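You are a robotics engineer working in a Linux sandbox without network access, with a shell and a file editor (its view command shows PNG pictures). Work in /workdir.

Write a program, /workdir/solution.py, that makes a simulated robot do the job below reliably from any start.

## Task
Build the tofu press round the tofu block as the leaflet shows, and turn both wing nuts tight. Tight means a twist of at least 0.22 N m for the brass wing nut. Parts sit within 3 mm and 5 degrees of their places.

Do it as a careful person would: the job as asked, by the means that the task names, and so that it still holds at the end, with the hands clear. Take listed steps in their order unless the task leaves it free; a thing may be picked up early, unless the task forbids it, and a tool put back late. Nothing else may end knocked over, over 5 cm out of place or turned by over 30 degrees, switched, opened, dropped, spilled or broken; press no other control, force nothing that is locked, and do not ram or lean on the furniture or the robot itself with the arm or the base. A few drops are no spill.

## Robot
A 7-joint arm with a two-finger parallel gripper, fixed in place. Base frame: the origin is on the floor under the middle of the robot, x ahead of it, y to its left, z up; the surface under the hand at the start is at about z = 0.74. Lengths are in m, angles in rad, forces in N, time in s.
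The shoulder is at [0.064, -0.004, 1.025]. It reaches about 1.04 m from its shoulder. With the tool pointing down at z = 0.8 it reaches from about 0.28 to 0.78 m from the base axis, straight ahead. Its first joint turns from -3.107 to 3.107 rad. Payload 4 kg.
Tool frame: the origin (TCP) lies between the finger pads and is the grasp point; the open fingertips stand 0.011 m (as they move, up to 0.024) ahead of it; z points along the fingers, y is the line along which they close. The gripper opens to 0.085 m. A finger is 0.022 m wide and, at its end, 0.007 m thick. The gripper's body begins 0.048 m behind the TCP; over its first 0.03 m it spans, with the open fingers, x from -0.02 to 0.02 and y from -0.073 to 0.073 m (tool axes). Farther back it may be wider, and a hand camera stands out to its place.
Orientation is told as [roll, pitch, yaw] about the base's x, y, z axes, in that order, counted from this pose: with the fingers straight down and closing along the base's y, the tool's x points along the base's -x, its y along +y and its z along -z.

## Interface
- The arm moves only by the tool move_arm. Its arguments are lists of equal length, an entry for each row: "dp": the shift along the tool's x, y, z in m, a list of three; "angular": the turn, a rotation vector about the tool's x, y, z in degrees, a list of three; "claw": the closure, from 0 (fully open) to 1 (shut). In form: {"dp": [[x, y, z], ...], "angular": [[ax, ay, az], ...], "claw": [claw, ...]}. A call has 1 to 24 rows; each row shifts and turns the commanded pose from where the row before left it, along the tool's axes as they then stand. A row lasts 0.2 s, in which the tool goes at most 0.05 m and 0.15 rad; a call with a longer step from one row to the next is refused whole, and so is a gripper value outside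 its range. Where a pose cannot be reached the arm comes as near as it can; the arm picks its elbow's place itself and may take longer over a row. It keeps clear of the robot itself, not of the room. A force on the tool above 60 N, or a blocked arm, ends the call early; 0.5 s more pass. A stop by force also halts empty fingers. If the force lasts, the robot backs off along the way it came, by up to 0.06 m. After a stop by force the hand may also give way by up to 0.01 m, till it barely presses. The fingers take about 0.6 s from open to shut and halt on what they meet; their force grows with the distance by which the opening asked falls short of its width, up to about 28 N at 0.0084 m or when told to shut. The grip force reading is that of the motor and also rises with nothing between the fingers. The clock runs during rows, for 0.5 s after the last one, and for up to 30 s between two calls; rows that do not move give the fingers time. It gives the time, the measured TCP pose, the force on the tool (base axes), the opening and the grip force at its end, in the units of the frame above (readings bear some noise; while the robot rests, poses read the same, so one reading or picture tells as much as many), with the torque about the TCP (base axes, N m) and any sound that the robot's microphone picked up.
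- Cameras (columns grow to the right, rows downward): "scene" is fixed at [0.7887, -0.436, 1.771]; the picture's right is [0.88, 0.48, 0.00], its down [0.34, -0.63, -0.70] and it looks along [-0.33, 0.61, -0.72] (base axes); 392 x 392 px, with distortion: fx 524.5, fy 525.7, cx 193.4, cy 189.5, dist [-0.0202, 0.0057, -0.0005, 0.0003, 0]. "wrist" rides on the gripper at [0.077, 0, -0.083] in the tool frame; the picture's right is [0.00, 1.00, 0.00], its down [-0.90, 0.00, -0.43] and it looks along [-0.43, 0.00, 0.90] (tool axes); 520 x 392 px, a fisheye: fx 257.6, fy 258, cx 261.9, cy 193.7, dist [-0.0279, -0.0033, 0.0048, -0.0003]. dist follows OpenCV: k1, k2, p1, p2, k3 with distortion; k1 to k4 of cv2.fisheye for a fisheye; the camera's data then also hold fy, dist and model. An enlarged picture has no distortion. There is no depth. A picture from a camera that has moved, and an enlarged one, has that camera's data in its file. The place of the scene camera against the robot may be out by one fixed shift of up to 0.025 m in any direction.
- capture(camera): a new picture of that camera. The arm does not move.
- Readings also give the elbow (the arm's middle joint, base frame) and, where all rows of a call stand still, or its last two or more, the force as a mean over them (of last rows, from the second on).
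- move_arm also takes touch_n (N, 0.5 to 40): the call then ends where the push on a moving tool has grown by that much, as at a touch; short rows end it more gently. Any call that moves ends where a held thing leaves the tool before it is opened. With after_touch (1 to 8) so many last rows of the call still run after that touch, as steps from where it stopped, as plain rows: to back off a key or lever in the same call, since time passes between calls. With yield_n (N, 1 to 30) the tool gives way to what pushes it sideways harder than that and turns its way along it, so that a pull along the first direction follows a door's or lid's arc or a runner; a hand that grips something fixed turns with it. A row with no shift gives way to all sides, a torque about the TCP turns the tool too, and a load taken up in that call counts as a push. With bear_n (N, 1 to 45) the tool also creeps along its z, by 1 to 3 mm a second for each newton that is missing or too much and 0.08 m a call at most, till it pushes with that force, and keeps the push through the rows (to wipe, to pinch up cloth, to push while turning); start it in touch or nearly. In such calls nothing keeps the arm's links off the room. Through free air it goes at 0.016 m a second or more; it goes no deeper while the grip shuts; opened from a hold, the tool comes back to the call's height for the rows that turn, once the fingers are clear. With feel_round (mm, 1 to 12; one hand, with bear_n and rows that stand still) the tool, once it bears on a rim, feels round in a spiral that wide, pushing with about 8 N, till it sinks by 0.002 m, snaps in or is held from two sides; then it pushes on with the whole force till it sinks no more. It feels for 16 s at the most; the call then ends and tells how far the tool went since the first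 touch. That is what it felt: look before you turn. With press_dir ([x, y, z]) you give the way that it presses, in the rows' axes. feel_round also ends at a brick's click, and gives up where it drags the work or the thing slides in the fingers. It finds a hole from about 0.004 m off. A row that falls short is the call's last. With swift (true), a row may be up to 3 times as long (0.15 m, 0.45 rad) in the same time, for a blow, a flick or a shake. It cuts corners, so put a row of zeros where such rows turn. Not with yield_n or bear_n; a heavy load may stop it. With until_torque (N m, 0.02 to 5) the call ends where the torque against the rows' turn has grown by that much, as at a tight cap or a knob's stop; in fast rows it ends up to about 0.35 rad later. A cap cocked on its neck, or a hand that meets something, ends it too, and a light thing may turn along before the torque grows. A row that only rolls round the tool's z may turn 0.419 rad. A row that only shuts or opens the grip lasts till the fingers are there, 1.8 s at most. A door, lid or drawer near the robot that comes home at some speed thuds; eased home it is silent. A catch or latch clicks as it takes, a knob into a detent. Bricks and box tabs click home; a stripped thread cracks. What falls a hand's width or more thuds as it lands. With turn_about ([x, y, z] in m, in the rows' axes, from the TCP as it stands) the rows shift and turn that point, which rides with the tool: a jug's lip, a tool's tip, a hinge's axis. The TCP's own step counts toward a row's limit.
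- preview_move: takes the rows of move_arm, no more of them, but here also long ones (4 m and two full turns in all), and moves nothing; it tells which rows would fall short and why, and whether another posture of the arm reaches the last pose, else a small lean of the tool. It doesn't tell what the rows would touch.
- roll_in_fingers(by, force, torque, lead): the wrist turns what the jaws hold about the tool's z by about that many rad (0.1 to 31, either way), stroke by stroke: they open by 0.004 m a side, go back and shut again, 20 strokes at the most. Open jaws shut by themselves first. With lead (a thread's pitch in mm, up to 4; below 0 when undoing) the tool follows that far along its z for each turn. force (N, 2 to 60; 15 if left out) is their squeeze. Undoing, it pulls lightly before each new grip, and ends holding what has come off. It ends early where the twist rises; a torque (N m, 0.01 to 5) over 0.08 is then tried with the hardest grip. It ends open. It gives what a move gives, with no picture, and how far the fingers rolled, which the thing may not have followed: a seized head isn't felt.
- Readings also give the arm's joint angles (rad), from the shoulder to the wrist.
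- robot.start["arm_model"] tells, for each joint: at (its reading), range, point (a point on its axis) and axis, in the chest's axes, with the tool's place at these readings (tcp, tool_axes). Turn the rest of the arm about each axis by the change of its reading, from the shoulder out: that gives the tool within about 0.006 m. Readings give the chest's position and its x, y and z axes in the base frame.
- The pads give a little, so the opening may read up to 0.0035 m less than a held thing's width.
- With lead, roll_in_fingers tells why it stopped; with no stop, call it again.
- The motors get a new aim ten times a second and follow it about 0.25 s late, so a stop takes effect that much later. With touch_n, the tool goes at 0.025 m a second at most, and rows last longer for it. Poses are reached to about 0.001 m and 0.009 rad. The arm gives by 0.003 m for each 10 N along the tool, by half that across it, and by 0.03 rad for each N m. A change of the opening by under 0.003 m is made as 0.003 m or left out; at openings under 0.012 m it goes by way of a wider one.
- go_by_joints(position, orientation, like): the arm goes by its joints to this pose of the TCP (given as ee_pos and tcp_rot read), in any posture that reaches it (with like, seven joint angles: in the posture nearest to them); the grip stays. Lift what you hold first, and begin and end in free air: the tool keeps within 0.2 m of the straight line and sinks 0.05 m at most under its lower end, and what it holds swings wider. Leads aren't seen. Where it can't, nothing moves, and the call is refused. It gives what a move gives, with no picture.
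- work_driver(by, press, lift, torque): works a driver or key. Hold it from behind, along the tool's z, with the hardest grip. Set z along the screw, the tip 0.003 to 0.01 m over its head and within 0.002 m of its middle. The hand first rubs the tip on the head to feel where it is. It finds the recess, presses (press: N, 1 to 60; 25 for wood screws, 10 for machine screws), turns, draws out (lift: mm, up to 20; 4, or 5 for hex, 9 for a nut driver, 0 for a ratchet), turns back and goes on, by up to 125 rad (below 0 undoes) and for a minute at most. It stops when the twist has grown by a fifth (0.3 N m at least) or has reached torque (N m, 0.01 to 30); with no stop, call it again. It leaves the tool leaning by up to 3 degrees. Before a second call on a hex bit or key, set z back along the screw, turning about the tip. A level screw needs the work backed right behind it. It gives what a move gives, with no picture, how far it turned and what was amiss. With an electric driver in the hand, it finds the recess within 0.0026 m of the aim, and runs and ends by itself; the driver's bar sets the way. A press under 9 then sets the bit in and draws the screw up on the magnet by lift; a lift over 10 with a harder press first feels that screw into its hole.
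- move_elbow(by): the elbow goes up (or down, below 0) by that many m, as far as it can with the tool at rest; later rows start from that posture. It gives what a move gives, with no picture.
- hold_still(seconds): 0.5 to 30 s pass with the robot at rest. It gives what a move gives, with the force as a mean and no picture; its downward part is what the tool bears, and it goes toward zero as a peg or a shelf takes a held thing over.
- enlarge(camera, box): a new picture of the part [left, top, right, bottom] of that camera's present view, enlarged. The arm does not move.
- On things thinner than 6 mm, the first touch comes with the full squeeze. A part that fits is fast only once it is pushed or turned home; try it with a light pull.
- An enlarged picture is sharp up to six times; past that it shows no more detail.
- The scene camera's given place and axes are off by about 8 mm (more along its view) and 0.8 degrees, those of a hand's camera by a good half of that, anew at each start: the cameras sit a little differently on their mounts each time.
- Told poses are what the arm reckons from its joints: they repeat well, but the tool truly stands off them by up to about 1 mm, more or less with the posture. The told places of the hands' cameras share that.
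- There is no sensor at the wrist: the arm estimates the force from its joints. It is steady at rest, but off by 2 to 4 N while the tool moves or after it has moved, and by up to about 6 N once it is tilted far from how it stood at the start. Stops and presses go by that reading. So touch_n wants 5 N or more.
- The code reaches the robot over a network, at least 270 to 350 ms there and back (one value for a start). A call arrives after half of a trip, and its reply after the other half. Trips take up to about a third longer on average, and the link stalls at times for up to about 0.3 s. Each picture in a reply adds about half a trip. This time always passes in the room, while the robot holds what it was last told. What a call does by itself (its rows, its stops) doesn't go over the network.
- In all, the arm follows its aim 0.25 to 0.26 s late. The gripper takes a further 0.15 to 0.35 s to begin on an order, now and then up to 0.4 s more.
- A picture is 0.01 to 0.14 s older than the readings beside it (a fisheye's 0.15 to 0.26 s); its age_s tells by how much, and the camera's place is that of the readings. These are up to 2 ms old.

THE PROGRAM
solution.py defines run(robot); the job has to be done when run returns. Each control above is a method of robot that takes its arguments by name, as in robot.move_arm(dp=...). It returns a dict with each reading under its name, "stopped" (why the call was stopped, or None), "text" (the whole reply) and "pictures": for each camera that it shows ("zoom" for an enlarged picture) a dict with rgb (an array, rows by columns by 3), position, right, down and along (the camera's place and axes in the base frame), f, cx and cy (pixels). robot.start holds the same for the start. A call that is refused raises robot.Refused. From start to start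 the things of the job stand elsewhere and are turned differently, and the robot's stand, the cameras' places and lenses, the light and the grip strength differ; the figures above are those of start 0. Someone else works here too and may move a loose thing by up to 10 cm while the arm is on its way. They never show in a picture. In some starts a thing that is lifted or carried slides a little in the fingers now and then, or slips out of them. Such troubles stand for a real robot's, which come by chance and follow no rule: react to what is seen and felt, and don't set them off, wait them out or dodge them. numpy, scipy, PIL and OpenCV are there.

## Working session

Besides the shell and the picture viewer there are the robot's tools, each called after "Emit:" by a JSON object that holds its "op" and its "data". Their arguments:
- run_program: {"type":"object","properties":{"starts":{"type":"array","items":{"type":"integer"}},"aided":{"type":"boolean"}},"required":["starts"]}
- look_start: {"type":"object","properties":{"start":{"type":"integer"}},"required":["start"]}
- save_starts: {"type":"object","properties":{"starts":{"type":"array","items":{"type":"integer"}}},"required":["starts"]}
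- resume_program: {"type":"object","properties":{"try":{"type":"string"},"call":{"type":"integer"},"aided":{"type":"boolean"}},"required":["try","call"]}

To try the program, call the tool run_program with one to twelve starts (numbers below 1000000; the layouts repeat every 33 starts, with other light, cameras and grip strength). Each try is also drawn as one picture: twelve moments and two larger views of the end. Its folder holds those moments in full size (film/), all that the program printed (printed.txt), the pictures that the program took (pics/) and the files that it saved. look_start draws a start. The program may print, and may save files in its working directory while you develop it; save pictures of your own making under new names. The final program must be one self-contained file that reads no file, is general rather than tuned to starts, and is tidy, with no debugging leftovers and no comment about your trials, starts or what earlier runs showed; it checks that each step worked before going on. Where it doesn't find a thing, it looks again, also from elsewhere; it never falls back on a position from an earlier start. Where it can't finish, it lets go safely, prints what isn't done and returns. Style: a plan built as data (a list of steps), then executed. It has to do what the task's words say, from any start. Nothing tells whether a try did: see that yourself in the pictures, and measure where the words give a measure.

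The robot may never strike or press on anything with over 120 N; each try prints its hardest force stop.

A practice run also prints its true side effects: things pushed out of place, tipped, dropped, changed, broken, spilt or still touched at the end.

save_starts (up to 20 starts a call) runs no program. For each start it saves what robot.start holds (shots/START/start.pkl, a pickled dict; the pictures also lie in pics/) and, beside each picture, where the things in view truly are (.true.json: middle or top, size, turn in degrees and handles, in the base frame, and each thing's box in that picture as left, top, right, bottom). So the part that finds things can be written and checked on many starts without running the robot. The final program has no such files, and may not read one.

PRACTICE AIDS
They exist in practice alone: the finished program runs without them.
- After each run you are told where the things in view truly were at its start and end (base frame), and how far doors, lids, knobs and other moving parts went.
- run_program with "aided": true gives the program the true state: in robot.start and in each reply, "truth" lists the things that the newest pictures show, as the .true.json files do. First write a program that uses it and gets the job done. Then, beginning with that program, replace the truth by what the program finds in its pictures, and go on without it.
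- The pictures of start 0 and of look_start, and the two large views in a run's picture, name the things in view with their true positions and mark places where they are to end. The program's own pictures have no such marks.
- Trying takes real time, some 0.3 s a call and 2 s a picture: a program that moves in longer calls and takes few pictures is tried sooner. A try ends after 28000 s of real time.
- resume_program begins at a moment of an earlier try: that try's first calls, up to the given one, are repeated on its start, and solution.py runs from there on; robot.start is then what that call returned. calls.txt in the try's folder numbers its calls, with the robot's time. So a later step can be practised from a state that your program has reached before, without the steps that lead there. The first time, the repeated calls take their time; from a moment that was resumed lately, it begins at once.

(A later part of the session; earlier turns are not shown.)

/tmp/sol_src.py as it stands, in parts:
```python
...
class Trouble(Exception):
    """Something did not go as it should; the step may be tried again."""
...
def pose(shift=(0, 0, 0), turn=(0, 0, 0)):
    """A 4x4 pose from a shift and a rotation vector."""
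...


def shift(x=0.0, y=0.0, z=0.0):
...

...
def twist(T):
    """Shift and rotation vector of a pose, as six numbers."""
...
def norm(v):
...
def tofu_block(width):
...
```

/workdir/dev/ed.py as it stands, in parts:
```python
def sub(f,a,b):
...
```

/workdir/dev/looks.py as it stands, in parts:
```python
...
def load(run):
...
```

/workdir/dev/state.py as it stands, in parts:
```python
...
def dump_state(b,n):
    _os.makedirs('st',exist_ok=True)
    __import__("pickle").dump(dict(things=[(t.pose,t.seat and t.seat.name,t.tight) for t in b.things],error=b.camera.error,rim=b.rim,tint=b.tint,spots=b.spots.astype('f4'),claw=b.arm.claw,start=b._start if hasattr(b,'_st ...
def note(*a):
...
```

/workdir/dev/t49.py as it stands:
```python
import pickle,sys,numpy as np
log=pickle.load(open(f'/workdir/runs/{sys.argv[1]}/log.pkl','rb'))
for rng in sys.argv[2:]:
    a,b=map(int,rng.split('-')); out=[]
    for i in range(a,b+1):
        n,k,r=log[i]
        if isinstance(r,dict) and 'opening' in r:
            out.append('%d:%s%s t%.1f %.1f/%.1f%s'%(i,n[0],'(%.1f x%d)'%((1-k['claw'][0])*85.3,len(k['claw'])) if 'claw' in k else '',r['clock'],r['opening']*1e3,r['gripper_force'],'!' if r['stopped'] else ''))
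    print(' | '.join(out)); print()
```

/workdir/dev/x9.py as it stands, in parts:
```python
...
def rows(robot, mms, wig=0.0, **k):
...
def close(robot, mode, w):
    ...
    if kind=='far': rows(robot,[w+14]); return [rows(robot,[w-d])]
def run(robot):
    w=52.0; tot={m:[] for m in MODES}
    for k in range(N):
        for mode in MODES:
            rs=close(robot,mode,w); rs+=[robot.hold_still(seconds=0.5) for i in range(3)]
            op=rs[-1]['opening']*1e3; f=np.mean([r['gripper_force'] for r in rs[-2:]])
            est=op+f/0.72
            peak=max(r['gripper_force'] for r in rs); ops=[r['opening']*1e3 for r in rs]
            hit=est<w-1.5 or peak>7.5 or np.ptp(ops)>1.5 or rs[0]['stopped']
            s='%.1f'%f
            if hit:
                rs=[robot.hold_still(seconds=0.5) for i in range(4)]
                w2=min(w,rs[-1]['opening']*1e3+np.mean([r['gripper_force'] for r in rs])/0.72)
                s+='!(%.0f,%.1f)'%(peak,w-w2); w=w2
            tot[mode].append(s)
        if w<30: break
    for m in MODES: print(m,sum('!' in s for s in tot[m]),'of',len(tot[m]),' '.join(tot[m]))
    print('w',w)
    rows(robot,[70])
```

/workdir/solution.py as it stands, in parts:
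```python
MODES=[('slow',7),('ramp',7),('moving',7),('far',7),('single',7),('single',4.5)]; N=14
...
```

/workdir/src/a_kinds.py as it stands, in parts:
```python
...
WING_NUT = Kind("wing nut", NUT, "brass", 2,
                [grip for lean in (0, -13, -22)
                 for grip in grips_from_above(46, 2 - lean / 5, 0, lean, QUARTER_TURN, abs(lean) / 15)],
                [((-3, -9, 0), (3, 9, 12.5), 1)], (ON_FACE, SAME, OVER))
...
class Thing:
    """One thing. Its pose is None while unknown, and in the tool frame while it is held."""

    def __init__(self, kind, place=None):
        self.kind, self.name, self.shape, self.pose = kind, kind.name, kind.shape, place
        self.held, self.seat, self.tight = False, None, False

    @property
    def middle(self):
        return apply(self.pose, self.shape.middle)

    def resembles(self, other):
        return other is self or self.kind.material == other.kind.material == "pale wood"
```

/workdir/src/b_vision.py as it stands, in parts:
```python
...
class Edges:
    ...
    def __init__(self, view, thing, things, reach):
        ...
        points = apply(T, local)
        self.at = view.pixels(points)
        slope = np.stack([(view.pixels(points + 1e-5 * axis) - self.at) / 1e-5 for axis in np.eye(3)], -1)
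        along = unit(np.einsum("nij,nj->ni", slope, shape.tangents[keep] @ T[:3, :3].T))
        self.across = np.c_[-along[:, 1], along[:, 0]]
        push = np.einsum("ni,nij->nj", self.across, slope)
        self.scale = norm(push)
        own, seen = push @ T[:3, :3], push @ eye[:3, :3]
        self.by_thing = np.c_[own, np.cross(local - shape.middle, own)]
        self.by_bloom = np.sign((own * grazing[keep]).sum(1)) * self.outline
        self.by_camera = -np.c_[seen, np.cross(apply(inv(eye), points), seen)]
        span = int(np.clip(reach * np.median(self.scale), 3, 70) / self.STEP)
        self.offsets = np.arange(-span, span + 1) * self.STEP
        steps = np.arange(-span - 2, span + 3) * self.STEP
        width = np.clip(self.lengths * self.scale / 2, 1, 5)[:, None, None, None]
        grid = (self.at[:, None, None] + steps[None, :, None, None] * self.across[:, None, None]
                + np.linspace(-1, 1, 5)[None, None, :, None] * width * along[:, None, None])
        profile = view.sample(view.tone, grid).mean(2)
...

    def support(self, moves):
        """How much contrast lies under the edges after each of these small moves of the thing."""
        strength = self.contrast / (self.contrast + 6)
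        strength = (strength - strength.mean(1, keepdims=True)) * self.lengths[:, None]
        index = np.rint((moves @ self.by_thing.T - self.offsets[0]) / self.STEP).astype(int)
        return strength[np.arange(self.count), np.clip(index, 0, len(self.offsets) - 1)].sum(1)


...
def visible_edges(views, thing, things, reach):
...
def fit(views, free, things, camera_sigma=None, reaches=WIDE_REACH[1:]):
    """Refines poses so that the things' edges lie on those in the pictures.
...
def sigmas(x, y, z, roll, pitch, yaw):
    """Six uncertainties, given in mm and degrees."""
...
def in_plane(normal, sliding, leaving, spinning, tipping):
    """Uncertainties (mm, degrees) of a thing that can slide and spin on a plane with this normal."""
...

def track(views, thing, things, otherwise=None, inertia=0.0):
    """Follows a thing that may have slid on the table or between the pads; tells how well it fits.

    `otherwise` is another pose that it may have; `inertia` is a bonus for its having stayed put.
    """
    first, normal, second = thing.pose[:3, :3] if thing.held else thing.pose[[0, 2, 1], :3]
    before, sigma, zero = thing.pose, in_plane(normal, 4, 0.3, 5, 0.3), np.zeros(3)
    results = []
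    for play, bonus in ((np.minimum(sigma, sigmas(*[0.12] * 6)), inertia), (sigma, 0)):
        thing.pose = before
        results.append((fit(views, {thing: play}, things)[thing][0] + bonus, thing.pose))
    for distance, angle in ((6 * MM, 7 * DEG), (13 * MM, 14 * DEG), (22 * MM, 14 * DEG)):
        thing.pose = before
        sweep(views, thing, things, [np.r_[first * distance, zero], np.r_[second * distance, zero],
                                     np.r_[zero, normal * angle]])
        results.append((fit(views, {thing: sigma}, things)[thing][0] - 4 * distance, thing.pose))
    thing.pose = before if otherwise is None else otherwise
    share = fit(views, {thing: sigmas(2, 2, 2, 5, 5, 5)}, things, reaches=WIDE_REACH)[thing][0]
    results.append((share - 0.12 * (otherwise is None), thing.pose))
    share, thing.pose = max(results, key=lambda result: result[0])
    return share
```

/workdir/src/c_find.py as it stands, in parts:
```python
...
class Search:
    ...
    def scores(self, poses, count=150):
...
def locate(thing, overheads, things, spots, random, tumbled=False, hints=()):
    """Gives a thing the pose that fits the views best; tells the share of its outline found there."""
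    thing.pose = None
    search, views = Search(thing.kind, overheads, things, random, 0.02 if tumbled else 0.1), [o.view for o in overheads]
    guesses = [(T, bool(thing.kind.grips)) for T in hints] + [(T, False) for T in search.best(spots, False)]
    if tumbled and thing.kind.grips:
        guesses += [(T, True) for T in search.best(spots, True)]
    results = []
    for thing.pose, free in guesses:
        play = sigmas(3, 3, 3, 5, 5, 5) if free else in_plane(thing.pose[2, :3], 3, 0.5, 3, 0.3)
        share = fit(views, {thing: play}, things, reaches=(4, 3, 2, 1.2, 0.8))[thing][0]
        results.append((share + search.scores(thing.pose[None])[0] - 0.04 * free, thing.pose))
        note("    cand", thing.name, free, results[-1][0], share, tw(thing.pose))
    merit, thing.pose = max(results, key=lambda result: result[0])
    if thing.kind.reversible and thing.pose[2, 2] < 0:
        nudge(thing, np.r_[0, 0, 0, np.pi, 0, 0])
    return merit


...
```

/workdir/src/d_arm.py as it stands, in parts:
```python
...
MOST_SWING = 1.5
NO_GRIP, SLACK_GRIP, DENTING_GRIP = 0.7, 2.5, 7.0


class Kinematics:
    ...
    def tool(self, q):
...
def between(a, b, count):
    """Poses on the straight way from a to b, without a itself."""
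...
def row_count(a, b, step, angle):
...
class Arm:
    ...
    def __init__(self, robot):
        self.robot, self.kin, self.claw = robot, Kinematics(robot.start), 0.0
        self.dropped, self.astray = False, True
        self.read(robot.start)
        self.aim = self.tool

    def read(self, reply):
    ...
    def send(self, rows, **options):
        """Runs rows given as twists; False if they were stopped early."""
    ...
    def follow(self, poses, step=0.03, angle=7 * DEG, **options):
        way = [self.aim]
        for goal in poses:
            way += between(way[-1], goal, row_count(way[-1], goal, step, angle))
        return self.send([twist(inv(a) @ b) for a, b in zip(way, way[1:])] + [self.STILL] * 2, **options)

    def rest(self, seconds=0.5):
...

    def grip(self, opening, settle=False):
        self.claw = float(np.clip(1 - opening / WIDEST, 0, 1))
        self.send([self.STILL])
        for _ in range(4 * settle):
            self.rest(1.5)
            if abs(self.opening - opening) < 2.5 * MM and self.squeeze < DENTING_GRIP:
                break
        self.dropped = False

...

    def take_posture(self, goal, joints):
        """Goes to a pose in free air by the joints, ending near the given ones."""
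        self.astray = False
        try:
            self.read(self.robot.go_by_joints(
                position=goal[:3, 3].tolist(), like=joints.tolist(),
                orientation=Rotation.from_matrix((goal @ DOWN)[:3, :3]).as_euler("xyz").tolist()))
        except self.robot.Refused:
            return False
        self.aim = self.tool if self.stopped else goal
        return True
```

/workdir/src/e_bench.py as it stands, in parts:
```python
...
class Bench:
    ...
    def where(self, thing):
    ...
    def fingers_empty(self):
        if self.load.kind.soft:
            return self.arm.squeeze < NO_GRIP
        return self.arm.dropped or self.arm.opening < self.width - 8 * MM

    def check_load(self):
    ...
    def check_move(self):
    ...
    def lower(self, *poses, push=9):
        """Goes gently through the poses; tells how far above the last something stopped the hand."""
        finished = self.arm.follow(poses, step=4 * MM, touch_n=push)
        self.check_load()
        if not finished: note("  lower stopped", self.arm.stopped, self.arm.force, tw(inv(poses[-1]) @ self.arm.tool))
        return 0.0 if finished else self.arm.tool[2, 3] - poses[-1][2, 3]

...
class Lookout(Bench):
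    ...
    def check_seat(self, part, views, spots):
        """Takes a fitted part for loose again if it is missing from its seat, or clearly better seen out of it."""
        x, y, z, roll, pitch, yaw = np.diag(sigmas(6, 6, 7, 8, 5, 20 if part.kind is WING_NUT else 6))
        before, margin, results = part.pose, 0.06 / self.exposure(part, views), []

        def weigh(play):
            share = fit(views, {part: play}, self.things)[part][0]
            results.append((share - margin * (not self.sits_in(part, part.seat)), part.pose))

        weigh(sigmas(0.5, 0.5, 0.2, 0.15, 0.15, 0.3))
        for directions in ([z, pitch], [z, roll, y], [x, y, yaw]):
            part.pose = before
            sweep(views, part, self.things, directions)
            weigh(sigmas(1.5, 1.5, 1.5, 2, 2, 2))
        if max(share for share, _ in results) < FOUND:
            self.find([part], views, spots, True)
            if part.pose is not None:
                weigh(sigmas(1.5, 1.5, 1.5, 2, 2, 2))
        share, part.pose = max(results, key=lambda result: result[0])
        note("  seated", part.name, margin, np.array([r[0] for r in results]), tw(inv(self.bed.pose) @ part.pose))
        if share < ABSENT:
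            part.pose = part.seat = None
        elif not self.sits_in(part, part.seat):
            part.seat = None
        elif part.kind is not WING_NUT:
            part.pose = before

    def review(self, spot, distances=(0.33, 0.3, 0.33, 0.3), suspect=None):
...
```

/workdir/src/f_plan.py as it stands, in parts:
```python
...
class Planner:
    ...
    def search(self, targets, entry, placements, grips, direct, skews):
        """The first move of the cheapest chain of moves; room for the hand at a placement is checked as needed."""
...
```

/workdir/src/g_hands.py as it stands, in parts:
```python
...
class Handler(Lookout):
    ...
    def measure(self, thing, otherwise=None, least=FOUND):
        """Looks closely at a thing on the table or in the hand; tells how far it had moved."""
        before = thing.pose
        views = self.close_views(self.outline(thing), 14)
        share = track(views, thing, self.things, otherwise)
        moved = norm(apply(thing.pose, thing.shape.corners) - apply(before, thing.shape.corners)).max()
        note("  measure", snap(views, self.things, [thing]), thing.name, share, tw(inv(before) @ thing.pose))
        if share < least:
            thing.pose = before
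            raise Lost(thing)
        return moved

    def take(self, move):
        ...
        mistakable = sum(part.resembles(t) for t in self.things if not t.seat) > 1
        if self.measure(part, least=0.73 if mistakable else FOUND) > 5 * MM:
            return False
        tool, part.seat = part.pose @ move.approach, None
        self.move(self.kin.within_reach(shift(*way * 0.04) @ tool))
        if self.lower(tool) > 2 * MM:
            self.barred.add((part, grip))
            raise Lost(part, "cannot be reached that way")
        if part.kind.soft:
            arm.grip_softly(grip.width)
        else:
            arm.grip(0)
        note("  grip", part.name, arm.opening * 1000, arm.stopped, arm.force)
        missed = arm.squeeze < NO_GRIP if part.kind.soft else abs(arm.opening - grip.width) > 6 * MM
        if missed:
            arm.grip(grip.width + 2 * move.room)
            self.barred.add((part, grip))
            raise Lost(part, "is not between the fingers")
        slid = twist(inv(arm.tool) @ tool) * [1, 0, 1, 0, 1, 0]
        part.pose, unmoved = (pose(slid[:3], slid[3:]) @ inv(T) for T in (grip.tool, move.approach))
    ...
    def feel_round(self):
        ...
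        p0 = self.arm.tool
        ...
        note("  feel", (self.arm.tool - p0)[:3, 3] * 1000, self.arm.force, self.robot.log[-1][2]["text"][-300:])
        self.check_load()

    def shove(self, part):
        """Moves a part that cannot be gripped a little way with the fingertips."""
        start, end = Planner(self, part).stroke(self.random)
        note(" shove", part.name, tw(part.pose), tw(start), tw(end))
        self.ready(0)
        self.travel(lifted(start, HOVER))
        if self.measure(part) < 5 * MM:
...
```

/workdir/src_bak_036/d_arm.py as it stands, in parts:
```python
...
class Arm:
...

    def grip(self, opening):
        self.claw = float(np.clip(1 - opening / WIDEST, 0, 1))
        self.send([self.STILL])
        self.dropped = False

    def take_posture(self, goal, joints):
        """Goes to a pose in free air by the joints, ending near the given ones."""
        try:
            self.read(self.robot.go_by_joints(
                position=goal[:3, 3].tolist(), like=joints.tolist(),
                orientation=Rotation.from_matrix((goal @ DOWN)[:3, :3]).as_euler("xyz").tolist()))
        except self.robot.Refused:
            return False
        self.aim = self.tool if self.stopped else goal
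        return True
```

```bash
cd /workdir/dev && python3 - <<'EOF'
from ed import sub
sub('a_kinds.py','''    """One thing. Its pose is None while unknown, and in the tool frame while it is held."""
''','''    """One thing. Its pose is None while unknown, and in the tool frame while it is held.

    A soft thing that has been `squeezed` may be narrower than its shape says.
    """
''')
sub('a_kinds.py',"self.held, self.seat, self.tight = False, None, False","self.held, self.seat, self.tight, self.squeezed = False, None, False, False")
sub('b_vision.py',"""        self.by_thing = np.c_[own, np.cross(local - shape.middle, own)]
""","""        self.sides = np.sign(local[:, 1])
        self.by_thing = np.c_[own, np.cross(local - shape.middle, own)]
""")
sub('b_vision.py','''    def support(self, moves):
        """How much contrast lies under the edges after each of these small moves of the thing."""
        strength = self.contrast / (self.contrast + 6)
        strength = (strength - strength.mean(1, keepdims=True)) * self.lengths[:, None]
''','''    def support(self, moves, side=0):
        """How much contrast lies under the edges (all, or those of one side) after each of these small moves."""
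        strength = self.contrast / (self.contrast + 6)
        strength = (strength - strength.mean(1, keepdims=True)) * (self.lengths * (self.sides * side >= 0))[:, None]
''')
sub('b_vision.py','''def track(views, thing''','''def gauge(views, thing, things):
    """Finds both long faces of the squeezed tofu, and so its width; tells how well it then fits."""
    play, moves = sigmas(1, 1, 0.5, 0.5, 0.5, 1), np.outer(np.linspace(-12, 12, 97), sigmas(0, 1, 0, 0, 0, 0))
    results = [(fit(views, {thing: play}, things)[thing][0], thing.shape, thing.pose)]
    if edges := visible_edges(views, thing, things, 13 * MM):
        near, far = (sum(e.support(moves, side) for e in edges) for side in (-1, 1))
        widths = thing.shape.size[1] + moves[:, 1] - moves[:, 1:2]
        possible = (widths > 0.7 * TOFU.size[1]) & (widths < TOFU.size[1] + 0.1 * MM)
        faces = np.unravel_index(np.argmax(np.where(possible, near[:, None] + far, -np.inf)), widths.shape)
        thing.shape, thing.pose = tofu_block(widths[faces] / MM), thing.pose @ shift(y=moves[faces, 1].mean())
        results.append((fit(views, {thing: play}, things)[thing][0] - 0.03, thing.shape, thing.pose))
    note("    gauge", [(round(float(r[0]), 2), round(float(r[1].size[1]) * 1000, 1)) for r in results])
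    share, thing.shape, thing.pose = max(results, key=lambda result: result[0])
    return share


def track(views, thing''')
sub('c_find.py','''    results = []
    for thing.pose, free in guesses:
        play = sigmas(3, 3, 3, 5, 5, 5) if free else in_plane(thing.pose[2, :3], 3, 0.5, 3, 0.3)
        share = fit(views, {thing: play}, things, reaches=(4, 3, 2, 1.2, 0.8))[thing][0]
        results.append((share + search.scores(thing.pose[None])[0] - 0.04 * free, thing.pose))
''','''    shape, results = thing.shape, []
    for guess, free in guesses:
        thing.shape, thing.pose = shape, guess
        play = sigmas(3, 3, 3, 5, 5, 5) if free else in_plane(guess[2, :3], 3, 0.5, 3, 0.3)
        share = fit(views, {thing: play}, things, reaches=(4, 3, 2, 1.2, 0.8))[thing][0]
        if thing.squeezed:
            share = gauge(views, thing, things)
        results.append((share + search.scores(thing.pose[None])[0] - 0.04 * free, thing.shape, thing.pose))
''')
sub('c_find.py',"merit, thing.pose = max(results","merit, thing.shape, thing.pose = max(results")

sub('d_arm.py',"NO_GRIP, SLACK_GRIP, DENTING_GRIP = 0.7, 2.5, 7.0\n","NO_GRIP, SLACK_GRIP = 0.6, 1.8\n")
sub('d_arm.py',"""        self.read(robot.start)
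        self.aim = self.tool
""","""        self.read(robot.start)
        self.aim, self.way = self.tool, [self.tool]
""")
sub('d_arm.py','''        way = [self.aim]
        for goal in poses:
            way += between(way[-1], goal, row_count(way[-1], goal, step, angle))
        return self.send([twist(inv(a) @ b) for a, b in zip(way, way[1:])] + [self.STILL] * 2, **options)
''','''        self.way = way = [self.aim]
        for goal in poses:
            way += between(way[-1], goal, row_count(way[-1], goal, step, angle))
        return self.send([twist(inv(a) @ b) for a, b in zip(way, way[1:])] + [self.STILL] * 2, **options)

    def rest_of_way(self):
        """The poses of the last way followed that still lie ahead of the tool."""
        gaps = [norm(twist(inv(self.tool) @ T) / self.PLAY) for T in self.way[:-1]]
        return self.way[np.argmin(gaps) + 1:]
''')
import re
t=open('../src/d_arm.py').read()
a=t.index('    def grip(self, opening, settle=False):'); b=t.index('    def take_posture')
t=t[:a]+'''    def grip(self, opening):
        self.claw = float(np.clip(1 - opening / WIDEST, 0, 1))
        self.send([self.STILL])
        self.dropped = False

    def steady_squeeze(self):
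        """The grip force as a mean of several readings, once the fingers have come to rest."""
        openings, squeezes = [], []
        for _ in range(12):
            self.rest()
            openings, squeezes = openings[-3:] + [self.opening], squeezes[-3:] + [self.squeeze]
            if len(openings) == 4 and np.ptp(openings) < 0.8 * MM:
                break
        note("  squeeze", np.array(openings) * 1000, np.array(squeezes))
        return np.mean(squeezes)

    def grip_softly(self, width):
        """Shuts on a soft thing just far enough to bear it, farther only if the grip is slack; False if it missed."""
        self.grip(width + 2 * MM)
        for give in (7 * MM, 10.2 * MM):
            self.grip(width - give)
            squeeze = self.steady_squeeze()
            if squeeze > SLACK_GRIP:
                break
        return squeeze > NO_GRIP

'''+t[b:]
open('../src/d_arm.py','w').write(t)

sub('e_bench.py','''            return self.arm.squeeze < NO_GRIP
''','''            return self.arm.squeeze < NO_GRIP and self.arm.steady_squeeze() < NO_GRIP
''')
sub('e_bench.py','''        self.check_load()
        if self.arm.stopped:
            raise Trouble("the arm was stopped: " + self.arm.stopped)

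    def move(self, *poses, **options):
        self.arm.follow(poses, **options)
        self.check_move()
''','''        stopped = self.arm.stopped
        self.check_load()
        if stopped:
            raise Trouble("the arm was stopped: " + stopped)

    def follow(self, poses, **options):
        """Goes through the poses; False if stopped. A soft load that is still felt has only slid, and is carried on."""
        while not self.arm.follow(poses, **options):
            if not (self.arm.dropped and self.load and self.load.kind.soft) or self.arm.steady_squeeze() < NO_GRIP:
                return False
            note("  carry on", len(self.robot.log))
            self.arm.dropped, poses = False, self.arm.rest_of_way()
        return True

    def move(self, *poses, **options):
        self.follow(poses, **options)
        self.check_move()
''')
sub('e_bench.py',"finished = self.arm.follow(poses, step=4 * MM, touch_n=push)","finished = self.follow(poses, step=4 * MM, touch_n=push)")
sub('e_bench.py','''        weigh(sigmas(0.5, 0.5, 0.2, 0.15, 0.15, 0.3))
''','''        if part.squeezed:
            gauge(views, part, self.things)
        weigh(sigmas(0.5, 0.5, 0.2, 0.15, 0.15, 0.3))
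''')
sub('e_bench.py','''        elif part.kind is not WING_NUT:
            part.pose = before
''','''        elif part.kind is not WING_NUT:
            part.pose, part.squeezed = before, False
''')
sub('g_hands.py','''        share = track(views, thing, self.things, otherwise)
        moved =''','''        share = track(views, thing, self.things, otherwise)
        if thing.squeezed and not thing.held:
            share = gauge(views, thing, self.things)
        moved =''')
sub('g_hands.py','''        if part.kind.soft:
            arm.grip_softly(grip.width)
        else:
            arm.grip(0)
''','''        if part.kind.soft:
            caught, part.squeezed = arm.grip_softly(abs(grip.tool[:3, 1]) @ part.shape.size), True
        else:
            arm.grip(0)
            caught = abs(arm.opening - grip.width) < 6 * MM
''')
sub('g_hands.py','''        missed = arm.squeeze < NO_GRIP if part.kind.soft else abs(arm.opening - grip.width) > 6 * MM
        if missed:
''','''        if not caught:
''')
EOF
cd .. && grep -n "settle" src/*.py; sed -i 's/things=\[(t.pose,t.seat and t.seat.name,t.tight) for t in b.things\]/things=[(t.pose,t.seat and t.seat.name,t.tight) for t in b.things]/' dev/state.py
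cat > /tmp/ex.py <<'EOF'

PLAN[3:]=[]
def before(b):
    t=next(t for t in b.things if t.kind.soft); t.squeezed=True
EOF
dev/res.sh 060_start7 227 /tmp/ex.py
```

```text
(no output)
```

Emit:
{"op": "resume_program", "data": {"try": "060_start7", "call": 227, "aided": true}}

```text
start 7: the program ran to its end; ended at 622 s after 54 calls; force stops 0; side effects: none; picture: runs/062_start7/film.png
truly, at the start (base frame, m): steel press bed middle [0.556, 0.208, 0.805], turned 140.0 degrees; slatted drain board middle [0.75, -0.112, 0.747], turned -73.0 degrees; firm tofu block middle [0.462, -0.091, 0.765], turned -108.0 degrees; long side board middle [0.654, 0.456, 0.78], turned -79.0 degrees; long side board middle [0.703, 0.465, 0.78], turned -79.0 degrees; short end board middle [0.555, 0.437, 0.776], turned -79.0 degrees; short end board middle [0.604, 0.446, 0.776], turned -79.0 degrees; press lid middle [0.661, -0.234, 0.755], turned 90.0 degrees; dark cross bar middle [0.732, 0.216, 0.747], turned 90.0 degrees; brass wing nut middle [0.583, 0.045, 0.749], turned 35.0 degrees; brass wing nut middle [0.452, 0.556, 0.749], turned 165.0 degrees
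truly, at the end (base frame, m): steel press bed middle [0.556, 0.208, 0.805], turned 140.0 degrees; slatted drain board middle [0.557, 0.208, 0.765], turned -39.0 degrees; firm tofu block middle [0.557, 0.208, 0.792], turned 141.0 degrees; long side board middle [0.654, 0.456, 0.78], turned -79.0 degrees; long side board middle [0.703, 0.465, 0.78], turned -79.0 degrees; short end board middle [0.555, 0.437, 0.776], turned -79.0 degrees; short end board middle [0.604, 0.446, 0.776], turned -79.0 degrees; press lid middle [0.661, -0.234, 0.755], turned 90.0 degrees; dark cross bar middle [0.732, 0.216, 0.747], turned 90.0 degrees; brass wing nut middle [0.583, 0.045, 0.749], turned 35.0 degrees; brass wing nut middle [0.452, 0.556, 0.749], turned 165.0 degrees; leaflet middle [0.889, 0.225, 0.873], turned -87.0 degrees; board rack middle [0.629, 0.451, 0.749], turned -79.0 degrees; blue tofu dish middle [0.462, -0.091, 0.745], turned -105.0 degrees
undone []
```

```bash
cd /workdir && cut -c1-170 runs/062_start7/note.txt | grep -v posture | head -40; python3 dev/t49.py 062_start7 8-30 | cut -c1-1200; grep -n "^FOUND\|FOUND =" src/*.py
```

```text
STEP fitting the tofu 2
 move tofu True 0.16 9.0 [669.56, -46.66, 739.35, 0.09, -0.48, -18.1] [555.36, 208.64, 771.31, -0.02, 0.14, -39.52] [0.0, -0.0, 27.51, -180.0, 0.0, 0.0]
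    gauge [(0.6, 52.0), (0.97, 45.3)]
  measure #1 tofu 0.97 [0.28, -3.01, -0.63, -0.12, -0.03, 0.18]
  squeeze [38.0, 38.0, 38.0, 38.0] [3.5, 3.3, 3.1, 3.0]
  grip tofu 38.0 None [-0.74, 0.37, 0.88]
  measure #2 tofu 0.89 [0.43, -0.61, 0.1, 0.05, 0.21, -0.03]
  measure #3 tofu 0.99 [0.01, -0.03, 0.0, 0.0, 0.0, 0.03]
  bed #4 [0.05, 0.25, 0.59, -0.06, 0.12, -0.03] 0.98 [0.02, 0.01, -0.0, -0.01, 0.01, 0.0] 0.98
  bed #5 [-0.16, -0.13, 0.23, -0.0, 0.0, 0.09] 0.95 [0.07, -0.07, 0.05, -0.18, 0.06, -0.03] 0.99
  at entry [0.61, -0.19, 8.13, 0.15, 0.2, 0.04] 0.7 end 0.0
  bed #6 [0.07, -0.22, -0.16, 0.01, -0.0, -0.03] 0.94 [0.01, -0.03, -0.0, -0.02, 0.0, -0.0] 1.1
  down 0.0 [0.62, -0.36, 0.98, 0.13, 0.2, 0.06] [0.69, -0.86, -1.94]
  confirm press bed 0.83 [-0.04, 0.31, -0.51, 0.12, -0.09, -0.05]
    gauge [(0.5, 52.0), (0.91, 42.0)]
  seated tofu 0.07 [0.94, 0.93, 0.93, 0.93] [-0.17, -1.08, 31.88, -0.36, -1.43, -179.62]
  confirm cross bar 0.97 [0.13, -0.03, 0.21, 0.01, 0.02, 0.02]
  confirm wing nut 0.89 [0.58, 0.04, 0.15, -0.0, -0.1, -0.0]
  review #7
8:m(70.0 x3) t540.7 70.4/0.1 | 9:m(70.0 x12) t543.9 70.4/0.0 | 10:m(47.3 x1) t545.4 47.2/0.2 | 11:m(38.3 x1) t547.8 39.6/7.8! | 12:h t549.2 38.0/3.5 | 13:h t550.5 38.0/3.3 | 14:h t551.9 38.0/3.1 | 15:h t553.2 38.0/3.0 | 16:m(38.3 x8) t555.7 38.0/3.2 | 19:m(38.3 x15) t561.1 38.0/2.6 | 20:m(38.3 x5) t563.0 38.0/3.9 | 25:m(38.3 x6) t567.9 38.0/3.1 | 28:m(38.3 x3) t570.9 38.0/3.1 | 29:m(38.3 x4) t572.5 38.0/3.8

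src/c_find.py:17:FOUND = 0.6
```

```bash
cd /workdir && python3 - <<'EOF'
t=open('dev/x9.py').read()
t=t[:t.index('def run(robot)')]+'''
def run(robot):
    w=52.0; tot={m:[] for m in MODES}
    for k in range(N):
        for mode in MODES:
            rs=close(robot,mode,w)
            for i in range(10):
                rs.append(robot.hold_still(seconds=0.5))
                if i>=2 and np.ptp([r['opening'] for r in rs[-3:]])<0.0008: break
            op=rs[-1]['opening']*1e3; f=np.mean([r['gripper_force'] for r in rs[-3:]])
            est=op+min(f,4.5)/0.65+max(f-4.5,0)/1.2
            peak=max(r['gripper_force'] for r in rs)
            hit=est<w-1.3 or peak>f+3 or rs[0]['stopped']
            tot[mode].append('%.1f'%f+('!(%.0f,%.1f)'%(peak,w-est) if hit else ''))
            w=est if hit else min(52,(w+est)/2)
        if w<34: break
    for m in MODES: print(m,sum('!' in s for s in tot[m]),'of',len(tot[m]),' '.join(tot[m]))
    print('w',w)
    rows(robot,[70])
'''
open('dev/x9.py','w').write(t)
EOF
(echo "MODES=[('ramp',6.5),('slow',6.5),('single',5),('ramp',5),('single',6.5)]; N=14"; cat dev/x9.py) > solution.py
```

```text
(no output)
```

Emit:
{"op": "resume_program", "data": {"try": "060_start7", "call": 161}}

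```text
start 7: the program ran to its end; ended at 988 s after 356 calls; force stops 0; side effects: none; picture: runs/063_start7/film.png
truly, at the start (base frame, m): steel press bed middle [0.556, 0.208, 0.805], turned 140.0 degrees; slatted drain board middle [0.75, -0.112, 0.747], turned -73.0 degrees; firm tofu block middle [0.462, -0.091, 0.765], turned -108.0 degrees; long side board middle [0.654, 0.456, 0.78], turned -79.0 degrees; long side board middle [0.703, 0.465, 0.78], turned -79.0 degrees; short end board middle [0.555, 0.437, 0.776], turned -79.0 degrees; short end board middle [0.604, 0.446, 0.776], turned -79.0 degrees; press lid middle [0.661, -0.234, 0.755], turned 90.0 degrees; dark cross bar middle [0.732, 0.216, 0.747], turned 90.0 degrees; brass wing nut middle [0.583, 0.045, 0.749], turned 35.0 degrees; brass wing nut middle [0.452, 0.556, 0.749], turned 165.0 degrees
truly, at the end (base frame, m): steel press bed middle [0.556, 0.208, 0.805], turned 140.0 degrees; slatted drain board middle [0.557, 0.208, 0.765], turned -39.0 degrees; firm tofu block middle [0.462, -0.089, 0.765], turned -109.0 degrees; long side board middle [0.654, 0.456, 0.78], turned -79.0 degrees; long side board middle [0.703, 0.465, 0.78], turned -79.0 degrees; short end board middle [0.555, 0.437, 0.776], turned -79.0 degrees; short end board middle [0.604, 0.446, 0.776], turned -79.0 degrees; press lid middle [0.661, -0.234, 0.755], turned 90.0 degrees; dark cross bar middle [0.732, 0.216, 0.747], turned 90.0 degrees; brass wing nut middle [0.583, 0.045, 0.749], turned 35.0 degrees; brass wing nut middle [0.452, 0.556, 0.749], turned 165.0 degrees; blue tofu dish middle [0.462, -0.091, 0.745], turned -105.0 degrees
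('ramp', 6.5) 6 of 13 4.1 3.8!(4,-0.1) 3.6 3.4!(17,1.4) 3.0!(3,1.4) 3.7!(5,1.1) 4.2 4.0!(10,0.4) 3.7 3.6 3.6 8.6 2.2!(3,3.6)
('slow', 6.5) 8 of 13 1.3!(2,4.6) 2.9!(3,1.7) 2.7!(3,1.4) 3.1 4.3 5.7 2.9!(24,1.5) 3.5 3.6 4.0!(18,0.3) 3.8!(9,0.1) 2.4!(3,2.0) 4.1!(10,-0.4)
('single', 5) 6 of 13 6.6 3.6!(17,-1.9) 5.8 2.7 3.2!(3,0.6) 2.2!(2,1.5) 5.8 4.3 3.0!(3,0.4) 3.8 4.0 4.0!(8,-1.5) 3.1!(3,0.7)
('ramp', 5) 6 of 13 2.5!(14,1.6) 0.9!(1,3.0) 2.7 3.5 3.2 4.0 2.0!(3,1.5) 3.7 3.4!(4,-0.3) 3.9 1.4!(2,1.9) 1.2!(2,2.4) 3.5
('single', 6.5) 5 of 13 1.4!(11,3.7) 9.2 7.1 6.2 7.2 6.7 3.4!(8,0.7) 3.5 7.2 3.8 3.3!(10,0.7) 5.7!(21,-2.4) 4.5!(8,-0.8)
w 32.52307692307692
```

```bash
cd /workdir && python3 dev/final.py && wc solution.py && awk 'length>120' solution.py | wc -l && python3 -c "import solution" && grep -n -E "note\(|open\(|truth|pickle" solution.py; cat dev/final.py; cat dev/build.sh
```

```text
  2278  13489 111610 solution.py
0
"""src/*.py without the debug lines -> solution.py"""
import glob,re,ast
text=''.join(open(f).read() for f in sorted(glob.glob('/workdir/src/*.py')))
drop=re.compile(r'\s*(note\(|if not finished: note\(|p0 = self\.arm\.tool$|fit\.bloom = )')
text=''.join(l for l in text.splitlines(True) if not drop.match(l.rstrip('\n')))
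ast.parse(text)
open('/workdir/solution.py','w').write(text)
#!/bin/bash
# usage: build.sh [experiment.py]  -> solution.py with harness
cd /workdir; cat src/*.py dev/harness.py dev/snap.py dev/state.py "$@" > solution.py; python3 -m py_compile solution.py
```

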